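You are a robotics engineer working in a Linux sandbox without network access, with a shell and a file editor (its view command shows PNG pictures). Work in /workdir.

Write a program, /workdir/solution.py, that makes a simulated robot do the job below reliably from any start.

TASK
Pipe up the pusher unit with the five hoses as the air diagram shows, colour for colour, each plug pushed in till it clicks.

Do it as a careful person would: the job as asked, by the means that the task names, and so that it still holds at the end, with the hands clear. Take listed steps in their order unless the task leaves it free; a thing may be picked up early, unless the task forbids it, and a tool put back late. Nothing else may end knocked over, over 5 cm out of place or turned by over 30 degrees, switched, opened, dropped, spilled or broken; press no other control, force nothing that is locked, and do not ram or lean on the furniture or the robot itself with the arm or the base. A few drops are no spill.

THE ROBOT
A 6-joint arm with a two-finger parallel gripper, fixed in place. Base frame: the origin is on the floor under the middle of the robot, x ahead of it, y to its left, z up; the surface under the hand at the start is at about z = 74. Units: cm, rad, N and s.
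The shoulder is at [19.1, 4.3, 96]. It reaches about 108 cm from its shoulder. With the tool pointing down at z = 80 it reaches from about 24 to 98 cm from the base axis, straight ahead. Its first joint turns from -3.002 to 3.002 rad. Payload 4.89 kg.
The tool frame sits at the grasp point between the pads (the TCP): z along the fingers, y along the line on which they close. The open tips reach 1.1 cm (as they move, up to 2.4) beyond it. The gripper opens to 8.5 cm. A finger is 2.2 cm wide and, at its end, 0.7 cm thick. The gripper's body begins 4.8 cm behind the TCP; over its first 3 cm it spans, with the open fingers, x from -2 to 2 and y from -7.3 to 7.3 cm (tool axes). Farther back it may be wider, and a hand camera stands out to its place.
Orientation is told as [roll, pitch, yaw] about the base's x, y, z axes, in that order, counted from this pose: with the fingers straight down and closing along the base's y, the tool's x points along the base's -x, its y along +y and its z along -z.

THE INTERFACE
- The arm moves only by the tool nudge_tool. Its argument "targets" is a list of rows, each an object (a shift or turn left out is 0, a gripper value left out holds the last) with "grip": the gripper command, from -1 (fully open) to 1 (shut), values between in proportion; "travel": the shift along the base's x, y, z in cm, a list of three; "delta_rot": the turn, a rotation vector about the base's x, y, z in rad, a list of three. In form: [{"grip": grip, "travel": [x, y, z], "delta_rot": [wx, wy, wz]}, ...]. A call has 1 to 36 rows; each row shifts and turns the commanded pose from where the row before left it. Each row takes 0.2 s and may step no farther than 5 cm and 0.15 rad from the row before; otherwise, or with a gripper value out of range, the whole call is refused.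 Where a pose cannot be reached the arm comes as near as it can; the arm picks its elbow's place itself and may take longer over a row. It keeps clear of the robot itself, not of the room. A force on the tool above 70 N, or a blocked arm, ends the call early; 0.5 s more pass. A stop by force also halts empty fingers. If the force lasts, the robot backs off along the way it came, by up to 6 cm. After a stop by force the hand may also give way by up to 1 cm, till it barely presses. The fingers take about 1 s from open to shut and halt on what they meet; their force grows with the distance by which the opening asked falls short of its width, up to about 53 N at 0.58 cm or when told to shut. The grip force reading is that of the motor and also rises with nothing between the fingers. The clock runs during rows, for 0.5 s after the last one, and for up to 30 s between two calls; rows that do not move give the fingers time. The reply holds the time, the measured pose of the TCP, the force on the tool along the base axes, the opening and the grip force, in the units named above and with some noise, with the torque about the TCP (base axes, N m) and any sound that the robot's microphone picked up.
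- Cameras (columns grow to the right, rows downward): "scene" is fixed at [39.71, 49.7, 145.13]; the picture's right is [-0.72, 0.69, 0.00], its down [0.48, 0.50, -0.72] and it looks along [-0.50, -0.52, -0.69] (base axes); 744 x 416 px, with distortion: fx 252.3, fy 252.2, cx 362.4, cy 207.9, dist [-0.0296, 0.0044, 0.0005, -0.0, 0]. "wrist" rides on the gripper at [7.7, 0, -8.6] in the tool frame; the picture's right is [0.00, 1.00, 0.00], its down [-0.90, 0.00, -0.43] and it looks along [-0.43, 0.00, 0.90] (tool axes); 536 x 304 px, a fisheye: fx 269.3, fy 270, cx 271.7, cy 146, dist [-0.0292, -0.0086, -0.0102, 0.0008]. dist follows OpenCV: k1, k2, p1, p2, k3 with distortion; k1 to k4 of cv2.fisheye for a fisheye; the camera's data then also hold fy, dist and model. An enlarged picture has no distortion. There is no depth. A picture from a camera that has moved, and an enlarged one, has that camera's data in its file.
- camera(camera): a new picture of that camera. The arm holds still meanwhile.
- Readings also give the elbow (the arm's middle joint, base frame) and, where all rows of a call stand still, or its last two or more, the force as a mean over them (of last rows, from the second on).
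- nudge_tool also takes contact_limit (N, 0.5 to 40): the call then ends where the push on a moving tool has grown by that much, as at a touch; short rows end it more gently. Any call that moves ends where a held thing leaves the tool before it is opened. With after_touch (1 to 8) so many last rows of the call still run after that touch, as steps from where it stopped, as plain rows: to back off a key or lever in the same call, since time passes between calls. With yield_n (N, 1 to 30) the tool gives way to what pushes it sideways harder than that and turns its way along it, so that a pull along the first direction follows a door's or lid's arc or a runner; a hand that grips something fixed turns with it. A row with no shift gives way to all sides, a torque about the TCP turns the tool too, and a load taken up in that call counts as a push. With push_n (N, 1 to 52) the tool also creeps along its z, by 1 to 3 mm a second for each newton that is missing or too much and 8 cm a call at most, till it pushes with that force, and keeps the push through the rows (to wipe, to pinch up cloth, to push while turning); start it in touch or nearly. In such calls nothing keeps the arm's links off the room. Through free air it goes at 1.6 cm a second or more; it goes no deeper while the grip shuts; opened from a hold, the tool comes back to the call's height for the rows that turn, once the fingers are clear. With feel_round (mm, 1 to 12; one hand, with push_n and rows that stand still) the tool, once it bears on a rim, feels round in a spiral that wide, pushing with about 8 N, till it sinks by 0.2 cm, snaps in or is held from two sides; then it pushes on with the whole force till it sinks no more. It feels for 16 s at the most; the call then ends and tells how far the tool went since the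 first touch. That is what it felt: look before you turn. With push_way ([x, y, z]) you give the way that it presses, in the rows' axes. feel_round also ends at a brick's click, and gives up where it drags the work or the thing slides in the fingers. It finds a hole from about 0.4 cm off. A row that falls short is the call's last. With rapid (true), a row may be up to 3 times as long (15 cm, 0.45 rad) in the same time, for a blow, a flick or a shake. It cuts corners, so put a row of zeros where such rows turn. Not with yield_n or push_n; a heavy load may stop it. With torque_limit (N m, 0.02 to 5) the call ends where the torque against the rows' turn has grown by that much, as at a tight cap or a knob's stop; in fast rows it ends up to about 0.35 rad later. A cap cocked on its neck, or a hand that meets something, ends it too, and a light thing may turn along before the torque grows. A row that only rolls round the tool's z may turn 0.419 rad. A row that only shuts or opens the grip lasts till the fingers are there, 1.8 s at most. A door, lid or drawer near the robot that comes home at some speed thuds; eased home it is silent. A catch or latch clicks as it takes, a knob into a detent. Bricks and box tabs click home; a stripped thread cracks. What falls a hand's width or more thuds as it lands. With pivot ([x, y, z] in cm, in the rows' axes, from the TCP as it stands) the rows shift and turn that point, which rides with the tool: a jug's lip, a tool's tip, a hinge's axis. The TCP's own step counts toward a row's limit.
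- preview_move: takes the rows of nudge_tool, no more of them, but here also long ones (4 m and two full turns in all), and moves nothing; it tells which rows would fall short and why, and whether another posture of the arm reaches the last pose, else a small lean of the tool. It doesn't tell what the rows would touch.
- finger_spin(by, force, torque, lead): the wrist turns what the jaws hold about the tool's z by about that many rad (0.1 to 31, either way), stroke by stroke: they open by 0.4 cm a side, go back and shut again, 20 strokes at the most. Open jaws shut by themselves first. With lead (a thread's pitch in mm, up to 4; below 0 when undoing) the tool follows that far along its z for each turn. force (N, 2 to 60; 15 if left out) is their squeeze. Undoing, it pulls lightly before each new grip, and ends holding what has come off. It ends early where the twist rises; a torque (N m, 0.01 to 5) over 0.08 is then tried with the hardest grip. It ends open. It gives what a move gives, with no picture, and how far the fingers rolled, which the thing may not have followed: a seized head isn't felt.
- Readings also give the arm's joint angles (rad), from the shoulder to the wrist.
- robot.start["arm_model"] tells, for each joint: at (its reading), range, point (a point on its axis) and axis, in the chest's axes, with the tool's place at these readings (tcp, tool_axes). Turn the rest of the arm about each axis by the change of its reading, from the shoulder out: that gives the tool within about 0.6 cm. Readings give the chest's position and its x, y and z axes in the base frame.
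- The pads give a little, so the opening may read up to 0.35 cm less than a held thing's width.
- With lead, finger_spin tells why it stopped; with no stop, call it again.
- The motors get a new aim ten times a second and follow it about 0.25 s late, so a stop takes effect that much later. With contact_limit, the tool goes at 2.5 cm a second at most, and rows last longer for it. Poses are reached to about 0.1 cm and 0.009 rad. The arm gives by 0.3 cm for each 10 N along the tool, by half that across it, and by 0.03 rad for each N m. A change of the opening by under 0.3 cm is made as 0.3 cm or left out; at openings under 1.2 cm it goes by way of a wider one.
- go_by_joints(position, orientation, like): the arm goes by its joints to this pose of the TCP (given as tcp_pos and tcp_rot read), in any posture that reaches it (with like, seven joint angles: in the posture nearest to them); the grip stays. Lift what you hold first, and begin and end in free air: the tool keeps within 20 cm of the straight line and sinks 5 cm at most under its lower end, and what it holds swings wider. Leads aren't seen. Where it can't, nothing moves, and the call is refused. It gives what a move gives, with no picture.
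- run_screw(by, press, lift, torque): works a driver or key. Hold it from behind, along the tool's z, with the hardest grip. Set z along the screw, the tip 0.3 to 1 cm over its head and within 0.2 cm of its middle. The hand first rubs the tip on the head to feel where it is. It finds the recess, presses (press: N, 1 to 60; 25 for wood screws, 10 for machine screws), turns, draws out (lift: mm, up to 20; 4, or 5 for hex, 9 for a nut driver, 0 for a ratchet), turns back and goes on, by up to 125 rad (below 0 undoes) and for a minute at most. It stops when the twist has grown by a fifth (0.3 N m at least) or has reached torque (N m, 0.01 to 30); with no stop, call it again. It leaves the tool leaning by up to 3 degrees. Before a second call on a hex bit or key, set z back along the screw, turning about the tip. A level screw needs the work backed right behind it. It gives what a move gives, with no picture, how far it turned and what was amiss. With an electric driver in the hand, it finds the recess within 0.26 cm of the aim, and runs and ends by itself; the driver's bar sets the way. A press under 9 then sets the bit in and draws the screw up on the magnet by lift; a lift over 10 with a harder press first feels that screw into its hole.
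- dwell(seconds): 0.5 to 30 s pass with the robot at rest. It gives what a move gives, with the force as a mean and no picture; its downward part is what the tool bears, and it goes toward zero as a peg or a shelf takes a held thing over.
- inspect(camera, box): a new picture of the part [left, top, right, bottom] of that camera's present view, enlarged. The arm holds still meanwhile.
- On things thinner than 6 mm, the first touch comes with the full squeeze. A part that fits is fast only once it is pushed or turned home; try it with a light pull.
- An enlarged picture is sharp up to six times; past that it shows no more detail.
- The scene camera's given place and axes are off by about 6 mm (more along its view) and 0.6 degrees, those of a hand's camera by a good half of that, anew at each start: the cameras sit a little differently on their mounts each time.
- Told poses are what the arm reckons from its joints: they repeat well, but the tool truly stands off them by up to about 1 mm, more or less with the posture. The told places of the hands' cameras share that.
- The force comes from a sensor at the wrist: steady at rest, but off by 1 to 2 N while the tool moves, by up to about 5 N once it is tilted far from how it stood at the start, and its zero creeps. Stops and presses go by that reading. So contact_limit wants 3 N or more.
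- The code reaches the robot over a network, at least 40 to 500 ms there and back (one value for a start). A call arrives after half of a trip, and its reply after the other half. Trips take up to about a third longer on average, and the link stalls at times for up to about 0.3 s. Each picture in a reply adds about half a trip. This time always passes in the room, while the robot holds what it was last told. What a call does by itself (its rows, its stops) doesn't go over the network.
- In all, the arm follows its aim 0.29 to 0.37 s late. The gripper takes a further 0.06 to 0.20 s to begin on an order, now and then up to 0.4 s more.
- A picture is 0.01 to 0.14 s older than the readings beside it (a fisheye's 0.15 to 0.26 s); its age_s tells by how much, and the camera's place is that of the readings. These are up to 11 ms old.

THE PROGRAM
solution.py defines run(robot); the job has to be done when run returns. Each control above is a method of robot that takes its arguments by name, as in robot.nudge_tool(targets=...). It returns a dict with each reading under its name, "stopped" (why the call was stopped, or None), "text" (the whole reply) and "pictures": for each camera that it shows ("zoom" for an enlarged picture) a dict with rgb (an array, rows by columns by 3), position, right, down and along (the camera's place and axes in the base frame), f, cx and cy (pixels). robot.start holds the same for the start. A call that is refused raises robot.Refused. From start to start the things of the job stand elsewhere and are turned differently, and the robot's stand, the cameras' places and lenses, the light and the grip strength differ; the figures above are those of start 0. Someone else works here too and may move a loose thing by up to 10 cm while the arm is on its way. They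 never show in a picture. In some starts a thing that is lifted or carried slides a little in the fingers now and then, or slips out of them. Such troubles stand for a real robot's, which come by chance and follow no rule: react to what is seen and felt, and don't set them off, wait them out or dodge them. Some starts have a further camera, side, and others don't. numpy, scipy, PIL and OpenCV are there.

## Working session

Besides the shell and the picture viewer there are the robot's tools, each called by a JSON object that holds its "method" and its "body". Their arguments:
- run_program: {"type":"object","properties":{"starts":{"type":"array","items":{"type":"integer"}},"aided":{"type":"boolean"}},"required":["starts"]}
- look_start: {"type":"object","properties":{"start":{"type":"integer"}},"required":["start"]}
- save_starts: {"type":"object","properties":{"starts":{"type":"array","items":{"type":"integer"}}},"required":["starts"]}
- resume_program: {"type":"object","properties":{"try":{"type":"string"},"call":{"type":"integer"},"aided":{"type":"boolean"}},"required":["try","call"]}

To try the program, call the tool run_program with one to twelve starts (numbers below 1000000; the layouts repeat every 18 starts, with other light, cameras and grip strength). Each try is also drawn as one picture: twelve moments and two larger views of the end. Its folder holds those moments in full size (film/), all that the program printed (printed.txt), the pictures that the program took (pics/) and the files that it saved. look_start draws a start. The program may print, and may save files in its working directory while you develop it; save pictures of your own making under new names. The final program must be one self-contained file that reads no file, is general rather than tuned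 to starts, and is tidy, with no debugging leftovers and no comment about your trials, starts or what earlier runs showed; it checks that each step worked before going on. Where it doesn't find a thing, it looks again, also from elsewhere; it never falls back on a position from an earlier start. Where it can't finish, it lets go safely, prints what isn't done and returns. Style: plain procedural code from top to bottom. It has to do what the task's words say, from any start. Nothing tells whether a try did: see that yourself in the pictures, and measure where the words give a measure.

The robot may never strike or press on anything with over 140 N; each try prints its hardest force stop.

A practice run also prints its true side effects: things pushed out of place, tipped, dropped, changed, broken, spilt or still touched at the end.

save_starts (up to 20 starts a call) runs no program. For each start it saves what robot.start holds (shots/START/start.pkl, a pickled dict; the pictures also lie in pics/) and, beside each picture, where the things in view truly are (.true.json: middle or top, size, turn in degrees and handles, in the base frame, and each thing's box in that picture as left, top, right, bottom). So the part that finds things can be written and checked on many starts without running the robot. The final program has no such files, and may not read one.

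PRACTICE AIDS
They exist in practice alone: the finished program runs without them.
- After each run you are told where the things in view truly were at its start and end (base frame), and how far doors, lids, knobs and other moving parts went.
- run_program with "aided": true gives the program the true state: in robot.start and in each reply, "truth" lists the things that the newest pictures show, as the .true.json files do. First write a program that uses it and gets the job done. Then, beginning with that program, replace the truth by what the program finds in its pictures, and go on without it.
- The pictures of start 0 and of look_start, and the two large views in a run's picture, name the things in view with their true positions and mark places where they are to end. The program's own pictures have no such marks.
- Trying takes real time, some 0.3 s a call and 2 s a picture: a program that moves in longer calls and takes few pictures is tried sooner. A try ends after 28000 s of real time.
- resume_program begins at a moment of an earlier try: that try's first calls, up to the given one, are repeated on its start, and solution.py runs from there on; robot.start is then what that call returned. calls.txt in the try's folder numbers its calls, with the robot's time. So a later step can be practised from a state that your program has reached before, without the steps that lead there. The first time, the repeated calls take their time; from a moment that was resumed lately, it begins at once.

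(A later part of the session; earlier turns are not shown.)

```bash
cd /workdir && cat src/c_plugs.py
```

```text
# ---------------------------------------------------------------- seeing plugs and hoses

def lathe(profile, sides):
    angles = (np.arange(sides) + 0.5) * 2 * np.pi / sides
    return np.array([(x, r * np.cos(a), r * np.sin(a)) for x, r in profile for a in angles])


def flat_points(xs, ys):
    return np.array([(x, y, 0.0) for x in xs for y in ys])


def plug_outline(colour, held=False):
    """The outline function of a plug of that colour: the visible rims of stem, body and ferrule."""
    parts = ((lathe(STEM, 16), "yellow"), (lathe(BODY, 8), colour), (lathe(FERRULE, 16), "yellow"))

    def outline(view, pose):
        eye = place(invert(pose), view["position"])
        hulls, rims = [], []
        for corners, _ in parts:
            pixels = project(view, place(pose, corners)).astype(np.float32)
            order = cv2.convexHull(pixels, returnPoints=False).ravel()
            ring = np.r_[order, order[0]]
            lengths = np.r_[0, np.cumsum(np.linalg.norm(np.diff(pixels[ring], axis=0), axis=1))]
            stops = (np.arange(48) + 0.5) / 48 * lengths[-1]
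            edge = np.searchsorted(lengths, stops) - 1
            share = ((stops - lengths[edge]) / np.diff(lengths)[edge])[:, None]
            along = pixels[ring[edge + 1]] - pixels[ring[edge]]
            normals = np.column_stack([along[:, 1], -along[:, 0]]) / np.linalg.norm(along, axis=1, keepdims=True)
            hulls.append(pixels[order])
            rims.append((corners[ring[edge]] * (1 - share) + corners[ring[edge + 1]] * share, normals))
        nearness = np.argsort(np.argsort([abs(eye[0] - x) for x in (1.7, -0.25, -1.95)]))
        result = []
        for k, (points, normals) in enumerate(rims):
            keep = np.ones(len(points), bool)
            pixels = project(view, place(pose, points))
            for other, hull in enumerate(hulls):
                if other != k and (nearness[other] < nearness[k] or colour == "yellow"):
                    keep &= [cv2.pointPolygonTest(hull, (float(u), float(v)), True) < -2 for u, v in pixels]
            if k == 2 and (colour == "yellow" or eye[0] < FERRULE[0][0]):
                keep &= (points[:, 0] > FERRULE[0][0] + 0.03)
            if k == 1 and held:  # the fingers hide its sides, and a black body does not stand out from them
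                keep &= np.abs(points @ rotation(np.r_[0, 0, 0, pose[3], 0, 0]).T)[:, 1] < 0.6
            if keep.any() and not (k == 1 and held and colour == "black"):
                result.append((parts[k][1], points[keep], normals[keep]))
        return result

    return outline


def blurred(view, colour, width):
    """The colour's shapes, cut out at half their strength and blurred by so many cm."""
    if (colour, width) not in view["maps"]:
        strength = view["maps"][colour]
        peak = cv2.dilate(strength, np.ones((2 * int(0.12 * view["px_per_cm"]) + 5,) * 2, np.uint8))
        shapes = np.clip((strength / np.maximum(peak, 0.7) - 0.4) / 0.3, 0, 1)
        view["maps"][colour, width] = cv2.GaussianBlur(shapes, (0, 0), width * view["px_per_cm"])
    return view["maps"][colour, width]


def plug_scores(views, colour, poses):
    """How well a plug of that colour at each pose matches the views, from 0 to about 1."""
    turns = Rotation.from_euler("xyz", poses[:, 3:]).as_matrix()

    def mean(name, xs, ys):
        points = np.einsum("nij,pj->npi", turns, flat_points(xs, ys)) + poses[:, None, :3]
        return np.mean([sample(blurred(view, name, 0.09), project(view, points)).mean(1) for view in views], axis=0)

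    sides = [mean(colour, (-1.25, -0.25, 0.75), (0.5 * side,)) for side in (-1, 1)]
    beside = [mean(colour, (-1.1, -0.25, 0.6), (1.15 * side,)) for side in (-1, 1)]
    body = 0.7 * np.min(sides, axis=0) + 0.3 * mean(colour, (-1.25, 0.75), (-0.5, 0, 0.5)) - 0.4 * np.sum(beside, axis=0)
    stem = mean("yellow", (1.5, 1.8, 2.05), (0,)) - mean("yellow", (1.7, 2.1), (-0.65, 0.65)) - 0.5 * mean("yellow", (2.8, 3.2), (0,))
    ferrule = mean("yellow", (-1.85, -2.1), (-0.15, 0.15)) - mean("yellow", (-2.1,), (-0.85, 0.85))
    tube = mean(colour, (-2.8, -3.3), (0,)) - mean(colour, (2.8, 3.3), (0,))
    ends = 0.35 * np.maximum(stem, 0) + 0.35 * np.maximum(ferrule, 0)
    thick = np.clip((np.mean([thick_places(view, colour, poses[:, :3] - 0.25 * turns[:, :, 0]) for view in views], axis=0) - 0.5) / 0.3, 0, 1)
    possible = (poses[:, 4] > -0.45) & (poses[:, 4] < np.where(bench_margin(poses) < 3, 1.25, 0.4))
    return possible * thick * np.maximum(body, 0) * np.sqrt(np.maximum(ends + 0.3 * tube, 0)) * np.minimum(ends / 0.18, 1)


def polish(views, colour, pose, spread):
    """Climb to the best score near the pose; gives the pose and its score."""
    scatter = np.random.default_rng(0).normal(size=(8, 150, 6))
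    for k, offsets in enumerate(scatter):
        poses = np.vstack([pose, pose + offsets * spread * 0.75 ** k])
        scores = plug_scores(views, colour, poses)
        pose = poses[scores.argmax()]
    return pose, float(scores.max())


def thick_places(view, colour, points):
    """How much of a plug's width round each point has the colour."""
    return sample(blurred(view, colour, 0.4), project(view, points))


def turned_copies(points, pitches):
    angles = np.array([(0, pitch, yaw) for pitch in pitches for yaw in np.arange(-12, 12) * np.pi / 12])
    return np.hstack([np.repeat(points, len(angles), axis=0), np.tile(angles, (len(points), 1))])


def plugs_in(view, colour):
    """Loose plugs of that colour in a view from above, as (score, pose, camera's place)."""
    x, y = view["position"][:2]
    grid = level_grid((x - 18, -0.9), (y - 30, y + 30), PLUG_WIDTH / 2, 0.3).reshape(-1, 3)
    thick = thick_places(view, colour, grid)
    best = np.argsort(-thick)[:2500]
    seeds = grid[best[thick[best] > 0.5]]
    if not len(seeds):
        return []
    poses = turned_copies(seeds, (0.0, 0.7))
    scores = plug_scores([view], colour, poses)
    found = []
    while scores.max() > 0.2 and len(found) < 4:
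        pose, score = polish([view], colour, poses[scores.argmax()], [0.2, 0.2, 0, 0, 0.15, 0.15])
        scores[np.linalg.norm(poses[:, :2] - poses[scores.argmax(), :2], axis=1) < 4.2] = 0
        found.append((score, pose, view["position"]))
    return found


def survey(spots):
    """Views of the bench from above, centred on the given (x, y) places."""
    views = []
    for x, y in spots:
        target = np.array([x, y, 0.0])
        travel_to(pose_to_see(target, 54, 0.24, (0, 0.08, 0)), 16, settle=2, opening=FULL_OPENING)
        views.append(zoom_view(target, 43))
    return views


def find_edge(views):
    """The bench's front edge as (x, slope): the straight line along which the picture steps most."""
    xs, slopes = np.arange(-44, -20, 0.2), np.arange(-0.25, 0.251, 0.005)
    strength = np.zeros((len(slopes), len(xs)))
    for view in views:
        image = cv2.GaussianBlur(np.log(view["rgb"].astype(np.float32) + 10), (0, 0), 1.0)
        ys = view["position"][1] + np.arange(-15, 15.1, 0.5)
        for k, slope in enumerate(slopes):
            points = np.stack(np.broadcast_arrays(xs[:, None] + slope * ys, ys, 0.0), axis=-1)
            inner, outer = (sample(image, project(view, points + [dx, 0, 0])) for dx in (0.25, -0.25))
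            step = (inner - outer) * (np.minimum(inner, outer) > 2)
            strength[k] += np.linalg.norm(np.percentile(step, (30, 50, 70), axis=1).mean(0), axis=1) ** 0.5
    k, i = np.unravel_index(strength.argmax(), strength.shape)
    return np.array([xs[i], slopes[k]])


def bench_margin(points):
    """How far inside the bench's front edge the points lie."""
    return points[..., 0] - state["edge"][0] - state["edge"][1] * points[..., 1]


def under_loop(points, ports, margin=0.0):
    """Whether each point lies within the loop of a hose between these two ports."""
    return ((points[..., 0] > LOOP_X - margin)
            & (points[..., 1] < PORT_Y[ports[0]] + margin) & (points[..., 1] > PORT_Y[ports[1]] - margin))


def under_loops(points, margin=0.0):
    loops = [under_loop(points, ports_of(colour), margin) for colour in COLOURS if not free_ports(colour)]
    return np.any(loops, axis=0) if loops else np.zeros(points.shape[:-1], bool)


def seated_pose(port):
    return np.r_[PORTS[port] + [SEATED_X, 0, 0], 0, 0, 0]


def shows_seated_plug(plug):
    """Whether the line of sight to this plug meets one that is home."""
    sight = plug["pose"][:3] - plug["eye"]
    return any(np.linalg.norm(np.cross(seated_pose(port)[:3] - plug["eye"], sight)) < 2.5 * np.linalg.norm(sight)
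               for port, colour in state["home"].items() if colour == plug["colour"])


def loose_plugs(views, colour):
    """The likeliest loose plugs of that colour in the views, best first."""
    plugs = []
    for score, pose, eye in sorted((plug for view in views for plug in plugs_in(view, colour)), key=lambda p: -p[0]):
        plug = {"colour": colour, "score": score, "pose": pose, "eye": eye}
        if score > 0.3 and not shows_seated_plug(plug) and all(np.linalg.norm(pose[:2] - other["pose"][:2]) > 4.2 for other in plugs):
            plugs.append(plug)
    return plugs


def hose_cover(view, points, colours=COLOURS):
    """Whether each point looks covered by some hose or plug."""
    pixels = project(view, points)
    return np.any([sample(view["maps"][colour], pixels) > (0.95 if colour == "black" else 0.6)
                   for colour in colours], axis=0)


def clutter(view, pose, room=(1.1, 1.85)):
    """The share of the fingers' room beside the pose that hoses take up, on the worse side."""
    level = np.r_[pose[:3], 0, pose[4:]]
    return max(hose_cover(view, place(level, flat_points(np.arange(-1.6, 0.8, 0.2), side * np.linspace(*room, 6)))).mean()
               for side in (-1, 1))


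def overlaid(view, colour, pose):
    """The share of a plug's body that other hoses lie across."""
    others = [other for other in COLOURS if other not in (colour, "black")]
    points = place(np.r_[pose[:3], 0, pose[4:]], flat_points(np.arange(-1.1, 0.7, 0.15), (-0.4, 0, 0.4)))
    hidden = sample(view["maps"][colour], project(view, points)) < 0.35
    return (hidden & hose_cover(view, points, others if colour == "black" else others + ["black"])).mean()


def trace_tube(views, colour, pose, length):
    """The tube's course behind a plug as seen from above: a level pose every half cm, and which of them show."""
    def strength(points):
        return np.max([sample(blurred(view, colour, 0.15), project(view, points[:, :3])) for view in views], axis=0)

    paths, scores = np.array([[np.r_[place(pose, [FERRULE[0][0], 0, 0]), 0, 0, pose[5]]]]), np.zeros(1)
    for _ in range(int(2 * length)):
        bends = np.tile(np.linspace(-0.24, 0.24, 7), len(paths))
        paths = np.repeat(paths, 7, axis=0)
        ends = paths[:, -1].copy()
        ends[:, 5] += bends
        ends[:, :2] -= 0.5 * np.column_stack([np.cos(ends[:, 5]), np.sin(ends[:, 5])])
        ends[:, 2] += np.clip(TUBE_WIDTH / 2 - ends[:, 2], -0.12, 0.25)
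        scores = np.repeat(scores, 7) + strength(ends) * (ends[:, 0] < -0.5) - 3 * bends ** 2
        order = np.argsort(-scores)
        distinct = np.unique(np.round(ends[order][:, [0, 1, 5]] / [0.15, 0.15, 0.15]), axis=0, return_index=True)[1]
        best = order[np.sort(distinct)[:1500]]
        paths, scores = np.concatenate([paths[best], ends[best, None]], axis=1), scores[best]
    return paths[0], strength(paths[0]) > 0.4


def locate_plug(views, plug):
    """A plug's pose from two close views, searched for along the ray on which it was first seen."""
    colour, rough = plug["colour"], plug["pose"][:3]
    ray = (rough - plug["eye"]) / (rough - plug["eye"])[2]
    grid = level_grid((-3, 3.1), (-3, 3.1), 0, 0.3).reshape(-1, 3)
    points = np.concatenate([rough + grid + ray * rise for rise in np.arange(-9, 5.1, 0.5)])
    for port in state["home"]:
        points = points[np.linalg.norm(points - seated_pose(port)[:3], axis=1) > 2.4]
    thick = np.min([thick_places(view, colour, points) for view in views], axis=0)
    poses = turned_copies(points[np.argsort(-thick)[:400]], (-0.3, 0, 0.35, 0.7))
    poses = poses[np.abs(wrap(poses[:, 5] - plug["pose"][5])) < 0.8]
    scores = plug_scores(views, colour, poses)
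    pose, score = max((polish(views, colour, poses[k], [0.2, 0.2, 0.5, 0, 0.2, 0.15]) for k in np.argsort(-scores)[:12:4]),
                      key=lambda result: result[1])
    log("  located", pose, score)  # DEV
    if score < 0.3:
        return None
    pose, share = fit_plug(views, colour, pose, [0.5, 0.5, 0.8, 0.2, 0.3, 0.2], (0.3, 0.15, 0.08, 0.05))
    log("  fitted", pose, share)  # DEV
    return pose if share > 0.35 and pose[2] < 4 else None


def fit_plug(views, colour, pose, spread, reaches, held=False):
    """The best outline fit over the rolls that the octagon can have."""
    fits = [fit_outline(views, plug_outline(colour, held), pose + [0, 0, 0, roll, 0, 0], spread, reaches)
            for roll in (0, -0.26, 0.26)]
    return max(fits, key=lambda fit: fit[1])


def look_closely(plug):
    """Measure a plug from two sides; gives its pose and the views."""
    target, views = plug["pose"][:3], []
    for side in (4.5, -4.5):
        travel_to(pose_to_see(target, 25, 0.22) + [0, side, 0, 0, 0, 0], 14, settle=2, opening=FULL_OPENING)
        views.append(zoom_view(target, 12))
    pose = locate_plug(views, plug)
    if pose is None:
        raise Setback(f"the {plug['colour']} plug is not where it was seen")
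    return pose, views


def held_plug(colour, expected):
    """Where the plug lies in the hand, from a picture through the fingers."""
    view = zoom_view(place(hand_pose(), expected[:3] + [0.1, 0, 0]), 5.2)
    to_hand = invert(view["hand"])
    views = [dict(view, position=place(to_hand, view["position"]), axes=rotation(to_hand) @ view["axes"])]
    reaches = (0.3, 0.15, 0.08, 0.04)
    z_spread = 0.04 if colour == "black" else 0.15
    pose, share = fit_plug(views, colour, expected, [0.5, 0.1, z_spread, 0.2, 0.1, 0.01], reaches, held=True)
    if share < 0.6 or abs(pose[0] - expected[0]) > 0.2 or abs(pose[4] - expected[4]) > 0.08:
        log("slid?", pose, share)  # DEV
        starts = [expected + [x, 0, 0, 0, pitch, 0] for x in (0, -0.5, 0.5, -1, 1) for pitch in (0, 0.3, -0.3)]
        pose, share = max((fit_plug(views, colour, start, [0.5, 0.1, 0.2, 0.2, 0.15, 0.01], reaches, held=True)
                           for start in starts), key=lambda fit: fit[1])
    log("held", pose, share, "expected", expected)  # DEV
    if share < 0.4:
        raise Setback(f"the {colour} plug does not lie properly in the fingers")
    return pose * [1, 1, 1, 0, 1, 1]


def looks_seated(view, port):
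    """Whether the port's plug shows at its full depth."""
    def outline(*arguments):
        return plug_outline(state["home"][port], held=True)(*arguments)[1:]

    pose, share = fit_outline([view], outline, seated_pose(port), [0.5, 0.05, 0.03, 0.2, 0.01, 0.05], (0.3, 0.15, 0.08, 0.05))
    log("seated", port, pose - seated_pose(port), share)  # DEV
    return share > 0.5 and -0.2 < pose[0] - SEATED_X < 0.4
```

```bash
cd /workdir && cat src/d_act.py src/e_main.py src/dev_head.py
```

```text
# ---------------------------------------------------------------- picking up

def hand_points(opening):
    """Points on the outside of the fingers, their linkage and the camera, in the hand's frame."""
    half = opening / 2
    corners = np.array([(1.1, half + 0.7, -2.4), (1.1, half + 1.4, 0.0), (1.4, half + 3.1, 2.2),
                        (1.4, half + 3.2, 3.2), (2.0, 6.5, 6.5), (3.8, 6.5, 8.0)])
    side = np.concatenate([np.linspace(a, b, 5) for a, b in zip(corners, corners[1:])])
    camera = [CAMERA + (-2, y, -1.5) for y in (-2, 2)]
    return np.vstack([side * (x, y, 1) for x in (-1, -0.5, 0, 0.5, 1) for y in (-1, 1)] + camera)


def room_for_hand(pose, opening):
    """The hand's distance from the unit and from the plugs that are home, on its way down to the pose."""
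    boxes = [((-0.1, -35, -1), (8, 35, 5.4)), ((0.3, -35, 0), (8, 35, 7.6)), ((1.5, -35, 0), (8, 35, 9.7))]
    boxes += [((-4.5, PORT_Y[port] - 0.8, 3.7), (0, PORT_Y[port] + 0.8, 5.3)) for port in state["home"]]
    points = np.concatenate([place(pose, hand_points(opening) + [0, 0, rise]) for rise in (0, 1.5, 3, 4.5, 6)])
    return min(np.max(np.maximum(low - points, points - high), axis=1).min() for low, high in np.array(boxes))


def wrist_reaches(hand):
    """Whether the wrist gets to this pose, the yaw counted on, without unwinding or nearing the first joint."""
    pose = compose(state["frame"], hand)
    x, y, _ = place(pose, [0, 0, WRIST_HEIGHT]) - FIRST_JOINT
    if np.hypot(x, y) < ARM_OFFSET + 5:
        return False
    first = np.arctan2(y, x) - np.arcsin(ARM_OFFSET / np.hypot(x, y))
    across = np.array([-np.sin(first), np.cos(first), 0]) @ rotation(pose)
    rough = first - hand[5] - state["frame"][5]
    return abs(rough + wrap(np.arctan2(-across[0], across[1]) - rough)) < WRIST_RANGE


def grasps_at(point, hold, pitch, yaw, opening):
    """The hand's poses with this point at hold that clear the unit and the bench, the straightest first."""
    options = product((0, 0.1, -0.1, 0.2, -0.2, 0.3, -0.3, 0.4, -0.4), (0, 0.15, 0.3, 0.45))
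    for lean, less in sorted(options, key=lambda option: 2 * abs(option[0]) + option[1]):
        if less and pitch - less < -0.05:
            continue
        for twist in (0, 0.08, 0.16):
            angles = np.r_[lean, pitch - less, yaw - twist * np.sign(yaw)]
            up = rotation(np.r_[0, 0, 0, angles])
            hand = np.r_[point - up @ hold, angles]
            if wrist_reaches(hand):
                points = place(hand, hand_points(opening))
                sunk = np.max((0.15 - points[:, 2]) * (bench_margin(points) > -0.3))
                hand[:3] += up[:, 2] * max(sunk, 0)
                if sunk < 0.5 and room_for_hand(hand, opening) > 0.25:
                    yield hand
                break


def plug_grasps(pose):
    if pose[4] < 0.9 and not under_loops(pose, 0.5):
        yield from grasps_at(pose[:3], HOLD, np.clip(pose[4], -0.35, 0.65), pose[5], GRASP_OPENING)


def grasp_for(pose):
    """The best of a plug's grasps that the arm reaches, or None."""
    return next((hand for hand in islice(plug_grasps(pose), 12) if in_reach(above(hand, 6), hand)), None)


def above(pose, height):
    return np.r_[place(pose, [0, 0, height]), pose[3:]]


def lower(hand):
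    """Go down to the pose, or to just above what the fingers meet; gives by how much they stayed short."""
    if not move(hand, step=0.3, contact_limit=5):
        move(above(hand_pose(), 0.12))
    return place(invert(hand), hand_pose()[:3])[2]


def come_down(hand):
    if not move_exactly(above(hand, 1.8), within=0.1):
        raise Setback("the hand does not get to its place")
    return lower(hand)


def check_grip(colour):
    if abs(state["reading"]["width"] - PLUG_WIDTH) > 0.25:
        raise Setback(f"the fingers do not hold the {colour} plug")


def grip_afresh(colour, pose, views):
    """Carry a plug that is held by its top to a clear place close by and grip it there properly; gives its pose."""
    others = [other for other in COLOURS if other != colour]
    room = flat_points(np.arange(-2.0, 2.1, 0.25), np.arange(-2.1, 2.2, 0.3))
    choices = []
    for along, across in product((0, -1.5, -3), (-4, -3, -2, -1.2, 1.2, 2, 3, 4)):
        spot = compose(np.r_[pose[:2], PLUG_WIDTH / 2, 0, 0, pose[5]], np.r_[along, across, 0, 0, 0, 0])
        spot[5] = pose[5]
        hand = next(plug_grasps(spot), None)
        if hand is not None and bench_margin(spot) > 1:
            cover = np.mean([hose_cover(view, place(spot, room), others).mean() for view in views])
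            choices.append((cover + 0.01 * np.hypot(along, across) + 0.1 * abs(hand[3]), spot, hand))
    if not choices:
        raise Setback(f"there is no clear place near the {colour} plug")
    _, spot, hand = min(choices, key=lambda choice: choice[0])
    height = place(invert(pose), hand_pose()[:3])[2] + HOLD[2]
    log("AFRESH", spot, height)  # DEV
    move(above(hand_pose(), 1.3), above(hand, height + 1.3), step=1.0)
    move(above(hand, height), step=0.3, contact_limit=5)
    check_grip(colour)
    set_opening(GRASP_OPENING)
    lower(hand)
    set_opening(0)
    return spot


def pick_up(colour, pose, hand, views):
    """Grip the plug's body and lift it; gives its pose in the hand."""
    set_opening(GRASP_OPENING)
    travel_to(above(hand, 6), 14, settle=2)
    view = zoom_view(pose[:3], 8)
    checked, _ = fit_outline(views + [view], plug_outline(colour), pose, [0.3, 0.3, 0.3, 0.2, 0.1, 0.1], (0.25, 0.1, 0.05))
    log("third", checked, _, plug_scores([view], colour, checked[None]), plug_scores(views, colour, pose[None]))  # DEV
    if plug_scores([view], colour, checked[None])[0] < 0.5 * plug_scores(views, colour, pose[None])[0]:
        raise Setback(f"the {colour} plug has been moved")
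    if abs(checked[2] - PLUG_WIDTH / 2) < 0.3 and abs(checked[4]) < 0.06:
        checked[[2, 4]] = PLUG_WIDTH / 2, 0
    hand = grasp_for(checked)
    if hand is None:
        raise Setback(f"there is no room for the hand at the {colour} plug")
    short = come_down(hand)
    log("grasp", hand, "short", short, "expected", compose(invert(hand_pose()), checked))  # DEV
    if short > 0.85:
        raise Setback(f"the fingers do not get down beside the {colour} plug")
    set_opening(0)
    check_grip(colour)
    if short > 0.35:
        checked = grip_afresh(colour, checked, views)
        check_grip(colour)
    expected = compose(invert(hand_pose()), checked)
    if expected[2] < -2.35:
        raise Setback(f"the fingers do not get down beside the {colour} plug")
    state["way_back"] = [above(hand_pose(), 0.2), above(hand_pose(), 2.0)]
    move(state["way_back"][-1], step=1.5, settle=2)
    check_grip(colour)
    return held_plug(colour, expected * [1, 0, 1, 0, 1, 0])


def let_go():
    """Lay whatever the hand holds back where it was taken from, open the fingers and rise."""
    way, state["way_back"] = state["way_back"][::-1], []
    if way and state["reading"]["width"] > 0.2:
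        if move(*way[:-1], step=2.0):
            move(way[-1], step=0.5, contact_limit=5)
    if state["reading"]["width"] < GRASP_OPENING - 0.3:
        set_opening(RELEASE_OPENING)
    hand = hand_pose()
    if hand[2] < 12:
        move(above(hand, 12 - hand[2]), step=2.0)


# ---------------------------------------------------------------- shifting a hose whose plug cannot be gripped

def failures_at(pose):
    """How often something went wrong about there."""
    return sum(np.linalg.norm(pose[:2] - spot) < 2.5 for spot in state["failed"])


def better_place(view, colour, pose, anchor, side):
    """The turn or shift of the hose's end that brings its plug to the clearest place.

    A hose that is home at its anchor port swings about it; its spring lets it rest at about 0.85 rad.
    """
    if anchor is None:
        motions = [np.r_[x - pose[0], along * np.sin(pose[5]), 0, 0, 0, 0]
                   for x, along in product(np.arange(-26, -6, 2.0), (-3, 0, 3, 6))]
        costs = [0.05 * np.linalg.norm(motion[:2]) for motion in motions]
    else:
        pivot = np.r_[PORTS[anchor] - [6, 0, 0], 0, 0, 0]
        now = np.arctan2(*(pivot[:2] - pose[:2])[::-1])
        bearings = np.arange(0.15, 1.1, 0.1)
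        motions = [compose(pivot + [0, 0, 0, 0, 0, -side * bearing - now], invert(pivot)) for bearing in bearings]
        costs = [2 * abs(bearing - 0.85) for bearing in bearings]
    others = [other for other in COLOURS if other != colour]
    room = flat_points(np.arange(-3, 3.1, 0.3), np.arange(-2.7, 2.8, 0.3))
    for k, motion in enumerate(motions):
        landing = compose(motion, np.r_[pose[:2], PLUG_WIDTH / 2, 0, 0, pose[5]])
        margin = bench_margin(landing)
        costs[k] += (15 * hose_cover(view, place(landing, room), others).mean() + failures_at(landing)
                     + 10 * under_loops(landing, 2.5) + max(4 - np.linalg.norm(landing[:2] - pose[:2]), 0)
                     + (10 * (margin < 5) if anchor is None else 0.7 * (-2.5 < margin < 1.5)))
    return motions[int(np.argmin(costs))]


def grip_on_tube(view, colour, pose, turn):
    """The hand's pose for the clearest stretch of tube a little behind the plug, fit to be turned by so much."""
    course, shown = trace_tube([view], colour, pose, 21)
    choices = []
    for k in range(4, len(course) - 2):
        spot = np.r_[course[k, :2], TUBE_WIDTH / 2, course[k, 3:]]
        yaw = wrap(2 * spot[5] + turn) / 2 - turn / 2
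        hand = next(grasps_at(spot[:3], np.array([0, 0, -2.2]), 0, yaw, TUBE_OPENING), None)
        if hand is not None and shown[k - 2:k + 3].all() and bench_margin(spot) > 0:
            cost = (10 * clutter(view, course[k] + np.r_[0.4 * np.cos(spot[5]), 0.4 * np.sin(spot[5]), 0, 0, 0, 0], (0.65, 1.6))
                    + 0.06 * abs(k - 8) + 3 * abs(hand[3]) + 4 * under_loops(spot, 1.0) + 2 * failures_at(spot))
            choices.append((cost, hand))
    if not choices:
        raise Setback(f"there is no room for the hand at the {colour} hose")
    return min(choices, key=lambda choice: choice[0])[1]


def shift_hose(colour, pose, anchor, side):
    """Take the hose by its tube and lay it so that its plug can be gripped."""
    target = np.r_[place(pose, [-6, 0, 0])[:2], 0]
    target[0] = min(target[0], -12)
    travel_to(pose_to_see(target, 40, 0.2, (0, 0.15, 0)), 14, settle=2, opening=FULL_OPENING)
    view = zoom_view(target, 36)
    motion = better_place(view, colour, pose, anchor, side)
    hand = grip_on_tube(view, colour, pose, motion[5])
    laid = np.r_[place(motion, hand[:3])[:2], 3.0, 0, 0, hand[5] + motion[5]]
    log("SHIFT", colour, hand, "to", laid)  # DEV
    set_opening(TUBE_OPENING)
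    travel_to(above(hand, 6), 14)
    short = come_down(hand)
    set_opening(TUBE_WIDTH - 0.25)
    log("  short", short, "width", state["reading"]["width"], state["reading"]["grasp_force"])  # DEV
    if short > 0.5 or abs(state["reading"]["width"] - TUBE_WIDTH) > 0.2 or state["reading"]["grasp_force"] < 4:
        state["failed"].append(hand[:2])
        raise Setback(f"the fingers do not hold the {colour} hose")
    lift = 1.5 if under_loops(pose) else 3.5
    if move(above(hand_pose(), lift), above(laid, lift - 0.5), step=1.5):
        move(laid, step=0.5, contact_limit=5)
    let_go()


# ---------------------------------------------------------------- plugging in

def hand_for(plug_pose, hold):
    """The hand's pose that brings the held plug to this pose."""
    hand = compose(np.asarray(plug_pose, float), invert(hold))
    hand[5] = plug_pose[5] + wrap(hand[5] - plug_pose[5])
    return hand


def carry(colour, port, hold, anchor, round_loops):
    """Bring the plug to just in front of its port, low, so that the hose trails on the bench.

    With round_loops it first draws the hose out from under the fitted ones.
    """
    hand = hand_pose()
    x, y, z, _, _, yaw = compose(hand, hold)
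    yaw = hand[5] + wrap(yaw - hand[5])
    height = CARRY_Z if state["home"] else PORT_Z + 0.3
    front = np.array([WAIT_X, PORT_Y[port], height, 0, 0, 0])
    trailing = np.clip(yaw, -np.pi / 2, np.pi / 2)
    last_y = PORT_Y[port] - (4 * np.sin(trailing) if anchor is None else 0)
    if round_loops:
        out = min(x, LOOP_X - 3.5)
        out_y = y if anchor is None else np.clip(y, PORT_Y[anchor] - 20, PORT_Y[anchor] + 20)
        way = [[out, out_y, max(z, 2.5), 0, 0, yaw], [max(out, LOOP_X - 5), last_y, 4.0, 0, 0, trailing],
               [LOOP_X - 2, last_y, height, 0, 0, trailing]]
    else:
        way = [[min(x, WAIT_X - 1), y, height, 0, 0, yaw]]
    if anchor is None:
        way.append([WAIT_X - 1, last_y, height, 0, 0, trailing])
    else:
        way.append([WAIT_X - 3, last_y, height, 0, 0, 0.15 * yaw])
    for pose in way + [front]:
        if not move(hand_for(pose, hold), step=2.0):
            raise Setback(f"the {colour} hose was stopped on its way")
        state["way_back"].append(hand_for(pose, hold))
        check_grip(colour)


def push_home(face, hold, most=55):
    """Push the plug into the port in short steps, giving way sideways; tells whether it clicked."""
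    def depth():
        return place(compose(hand_pose(), hold), [TIP_X, 0, 0])[0] - face[0]

    def clicked():
        return depth() > 0.7 and any(word in state["heard"] for word in ("snap", "click"))

    send(still(3))
    rest, state["heard"] = force(), ""
    for _ in range(30):
        load = force() - rest
        log("   push %.2f" % depth(), load.round(1), (place(compose(hand_pose(), hold), [TIP_X, 0, 0]) - face).round(2))  # DEV
        if clicked() or -load[0] > np.interp(depth(), (0.1, 0.7), (14, most)) or depth() > 2.0:
            break
        aside = np.clip(load[1:] * (np.abs(load[1:]) > 1.5) * GIVE / 2, -0.12, 0.12)
        if not shift(np.r_[0.2, aside]):
            break
    for _ in range(4):
        load = force() - rest
        if np.linalg.norm(load) < 4:
            break
        shift(load * GIVE * [0.8, 0.5, 0.5])
    log("   eased %.2f" % depth(), (force() - rest).round(1))  # DEV
    return clicked()


def leave_port():
    state["way_back"] = []
    set_opening(RELEASE_OPENING)
    shift([-0.4, 0, 7], step=2.0)


def plug_in(colour, port, hold):
    """Line the plug up with the port by sight and push it home."""
    for dy, dz in ((0, 0), (0, 0.3), (0, -0.3), (0.2, 0), (-0.2, 0)):
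        move(hand_for([WAIT_X, PORT_Y[port], PORT_Z, 0, 0, 0], hold), step=1.0, settle=2)
        check_grip(colour)
        hold = held_plug(colour, hold)
        if room_for_hand(hand_for(seated_pose(port), hold), PLUG_WIDTH) < 0:
            raise Setback(f"the {colour} plug has slid too far in the fingers")
        seen = measure_port(zoom_view(PORTS[port], 5), PORTS[port], 0.6, 0.08)
        log("port", port, None if seen is None else seen - PORTS[port])  # DEV
        face = (PORTS[port] if seen is None else seen) + [0, dy, dz]
        move_exactly(hand_for(np.r_[face - [TIP_X + 0.3, 0, 0], 0, 0, 0], hold), place(hold, [TIP_X, 0, 0]))
        if push_home(face, hold):
            state["home"][port] = colour
            leave_port()
            return
        shift([-2.0, 0, 0], step=0.5)
    raise Setback(f"the {colour} plug does not go into {PORT_NAMES[port]}")


def press_again(port):
    """Feel for a plug that does not look seated and press it home; tells whether it is there."""
    hold = HOLD + [0.5, 0, 0]
    hand = hand_for(seated_pose(port), np.r_[hold, 0, 0, 0])
    set_opening(RELEASE_OPENING)
    travel_to(above(hand, 6), 14)
    come_down(hand)
    set_opening(0)
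    there = abs(state["reading"]["width"] - PLUG_WIDTH) < 0.25
    if there:
        push_home(PORTS[port], np.r_[hold, 0, 0, 0], most=40)
    leave_port()
    return there


# ---------------------------------------------------------------- the job

def nearest_view(views, point):
    return min(views, key=lambda view: abs(view["position"][1] - point[1]))


def choose_first_plug(views, colours):
    """Of the loose hoses, the plug that is best to begin with.

    It lies in the clear, its hose is on top and near the unit, and its loop will not cover other hoses.
    """
    plugs = [plug for colour in colours for plug in loose_plugs(views, colour)[:3]]
    for plug in plugs:
        plug["course"], plug["shown"] = trace_tube(views, plug["colour"], plug["pose"], TUBE_LENGTH - 1)
    plugs = [plug for plug in plugs if plug["shown"].mean() > 0.5 or plug["score"] > 0.7]
    choices = []
    for plug in plugs:
        colour, pose, course = plug["colour"], plug["pose"], plug["course"]
        view, hand, ports = nearest_view(views, pose), next(plug_grasps(pose * [1, 1, 1, 1, 0, 1]), None), ports_of(colour)
        others = [other for other in plugs if other["colour"] != colour and other["score"] > 0.5]
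        covered = np.any(~plug["shown"][2:] & ~under_loops(course[2:], 1.0))
        shaded = sum(2.0 * under_loop(other["pose"], ports, 1.5) + 0.4 * under_loop(other["course"], ports).any() for other in others)
        backward = max((pose[1] - PORT_Y[ports[int(np.sin(pose[5]) < 0)]]) * np.sin(pose[5]), 0)
        cost = (8 * clutter(view, pose) + 20 * overlaid(view, colour, pose) + 1.5 * covered + shaded + 0.03 * backward
                + 20 * max(0.7 - plug["score"], 0) + (10 if hand is None else 8 * hand[3] ** 2)
                - 0.12 * course[:, 0].mean() + 3 * failures_at(pose))
        log("  option", colour, pose.round(2), round(plug["score"], 2), "shown", round(plug["shown"].mean(), 2), covered, shaded, round(cost, 2))  # DEV
        choices.append((cost, plug))
    return min(choices, key=lambda choice: choice[0])[1] if choices else None


def find_first_plug(colours):
    """A plug of one of these loose hoses, its port, and the side toward which it points on its way there."""
    for spots in (((-19, 34), (-19, 0), (-19, -34)), ((-27, -52), (-30, -17), (-12, 0), (-30, 17), (-27, 52))):
        views = survey(spots)
        if state["edge"] is None:
            state["edge"] = find_edge(views)
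            log("edge", state["edge"])  # DEV
        plug = choose_first_plug(views, colours)
        if plug:
            side = 1 if np.sin(plug["pose"][5]) > 0 else -1
            return plug, ports_of(plug["colour"])[side < 0], side
    raise Setback("no plug was found of these hoses: " + ", ".join(colours))


def find_free_end(colour):
    """The loose plug of a hose that is home at one end, its port, and the side on which that lies.

    Where the plug is hidden, it gives the end of the tube that shows, with a score of 0.
    """
    left, right = ports_of(colour)
    side, port, anchor = (1, left, right) if right in state["home"] else (-1, right, left)
    views = []
    for x, y in ((-19, 14 * side), (-19, -14 * side), (-30, 4 * side)):
        views += survey([(x, PORT_Y[anchor] + y)])
        course, shown = trace_tube(views, colour, seated_pose(anchor), TUBE_LENGTH + 4)
        choices = []
        for plug in loose_plugs(views, colour):
            gap = np.linalg.norm(course[-16:, :2] - plug["pose"][:2], axis=1).min()
            if np.linalg.norm(plug["pose"][:2] - PORTS[anchor, :2]) < 41:
                choices.append((plug["score"] + 0.3 * (gap < 2) - 0.1 * failures_at(plug["pose"]), plug))
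        log("  free end", [(p["pose"][[0, 1, 4, 5]].round(1).tolist(), round(c, 2)) for c, p in choices], "trace", course[-3, :2].round(1), round(shown.mean(), 2), [t[:3] for t in true_plugs(colour)])  # DEV
        merit, plug = max(choices, key=lambda choice: choice[0], default=(0, None))
        if merit > 0.65:
            return dict(plug, course=course), port, side
    last = max((k for k in range(16, int(2 * TUBE_LENGTH) - 3) if shown[k - 5:k + 1].all()), default=None)
    if last is None:
        raise Setback(f"the free end of the {colour} hose was not found")
    pose = compose(course[last], np.array([FERRULE[0][0], 0, 0, 0, 0, np.pi]))
    return {"colour": colour, "score": 0, "pose": pose, "course": course}, port, side


def fit_plug_or_shift_hose(plug, port, side):
    """Fit the plug; where it cannot be gripped, or gripping it has failed, shift its hose instead."""
    colour, pose = plug["colour"], plug["pose"]
    anchor = next((other for other in ports_of(colour) if other in state["home"]), None)
    tries, hand = failures_at(pose), None
    state["failed"].append(pose[:2])
    log("NEXT", colour, "port", port, "side", side, "tries", tries)  # DEV
    if plug["score"] > 0 and not under_loops(pose) and tries % 3 < 2:
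        pose, views = look_closely(plug)
        pose[5] = side * np.pi / 2 + wrap(pose[5] - side * np.pi / 2)
        log("close", colour, pose.round(2), "clutter", [round(float(clutter(view, pose)), 2) for view in views], [round(float(overlaid(view, colour, pose)), 2) for view in views], [t[:3] for t in true_plugs(colour)])  # DEV
        crowded = min(clutter(view, pose) for view in views) > 0.05
        if min(overlaid(view, colour, pose) for view in views) < 0.1 and not (crowded and tries % 3):
            hand = grasp_for(pose)
    if hand is not None:
        hold = pick_up(colour, pose, hand, views)
        carry(colour, port, hold, anchor, under_loops(plug["course"][0 if anchor is None else 34:], 1.0).any())
        plug_in(colour, port, hold)
        state["failed"].pop()
    elif anchor is not None or tries:
        shift_hose(colour, pose, anchor, side)


def work_on_a_hose():
    """Go on with a hose that is begun, or begin one; a hose that gives trouble waits for the others."""
    ranks = {colour: (state["troubles"][colour] // 4, len(free_ports(colour))) for colour in COLOURS if free_ports(colour)}
    colours = [colour for colour in ranks if ranks[colour] == min(ranks.values())]
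    begun, fitted = len(free_ports(colours[0])) == 1, len(state["home"])
    try:
        plug, port, side = find_free_end(colours[0]) if begun else find_first_plug(colours)
        colours = [plug["colour"]]
        fit_plug_or_shift_hose(plug, port, side)
    finally:
        if len(state["home"]) == fitted:
            state["troubles"].update(colours[:1] if begun else colours)


def check_ports():
    """Look at every fitted plug; press a doubtful one again, and strike it off if it has come out."""
    doubtful = []
    for ports in ((0, 1), (2, 3, 4), (5, 6), (7, 8), (9,)):
        target = PORTS[list(ports)].mean(0) - [1.5, 0, 0]
        travel_to(pose_to_see(target, 27, 0.25), 14, settle=2, opening=FULL_OPENING)
        view = zoom_view(target, 13)
        doubtful += [port for port in ports if port in state["home"] and not looks_seated(view, port)]
    for port in doubtful:
        log("PRESS", port)  # DEV
        if not press_again(port):
            del state["home"][port]


def run(robot):
    robot = Spy(robot)  # DEV
    state.update(robot=robot, reading=robot.start, frame=np.zeros(6), mount=np.zeros(6), edge=None,
                 heard="", home={}, failed=[], troubles=Counter(), way_back=[])
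    lens, to_hand = make_view(robot.start["pictures"]["wrist"], 40), invert(hand_pose())
    state["lens"] = dict(lens, position=place(to_hand, lens["position"]), axes=rotation(to_hand) @ lens["axes"])
    try:
        search_unit()
        state["wiring"] = read_diagram()
    except Setback as setback:
        print("Not done, no hose is fitted:", setback)
        return
    log("frame", state["frame"], state["mount"], state["wiring"])  # DEV
    for _ in range(MOST_ATTEMPTS):
        try:
            if len(state["home"]) < len(PORTS):
                work_on_a_hose()
            if len(state["home"]) == len(PORTS):
                check_ports()
                if len(state["home"]) == len(PORTS):
                    break
        except Setback as setback:
            log("SETBACK", setback)  # DEV
            let_go()
        if state["troubles"].total() > 20: break  # DEV
    let_go()
    survey(((-12, 0),))  # DEV
    log("END", len(state["home"]), "setbacks", len(state["failed"]))  # DEV
    missing = [f"{state['wiring'][port]} at {name}" for port, name in enumerate(PORT_NAMES) if port not in state["home"]]
    print("Not plugged in: " + ", ".join(missing) if missing else "All five hoses are plugged in.")

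# ---- dev
import pickle, time as _time
LOG=open('log.txt','w')
def log(*a):
    print(f"[{state.get('calls',0)} {state['reading']['time']:.0f}s]",*[np.round(x,3).tolist() if isinstance(x,(np.ndarray,float)) else x for x in a],file=LOG,flush=True)
class Spy:
    def __init__(s,r): s.r=r; s.start=r.start; s.Refused=r.Refused
    def __getattr__(s,n):
        def f(**k):
            o=getattr(s.r,n)(**k); state['calls']=state.get('calls',0)+1
            if o.get('truth'): state['truth']=o['truth']
            if o.get('pictures'):
                pickle.dump(dict(pic={a:b for a,b in list(o['pictures'].values())[0].items() if a!='rgb'},png=cv2.imencode('.png',list(o['pictures'].values())[0]['rgb'])[1],frame=state['frame'],mount=state['mount'],hand=hand_pose(),truth=o.get('truth'),args=k),open(f"v{state['calls']:04d}.pkl",'wb'))
            if o.get('stopped'): log('   stopped:',o['stopped'][:70])
            if o.get('heard'): log('   heard:',o['heard'])
            return o
        return f
def true_plugs(colour):
    out=[]
    for t in state.get('truth',[]):
        if t['name']==colour+' hose plug':
            out.append(np.r_[place(invert(state['frame']),t['centre']),t['tilt']-90,np.degrees(wrap(2*(np.radians(t['yaw']+90)-state['frame'][5]))/2)].round(2).tolist())
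    return out
```

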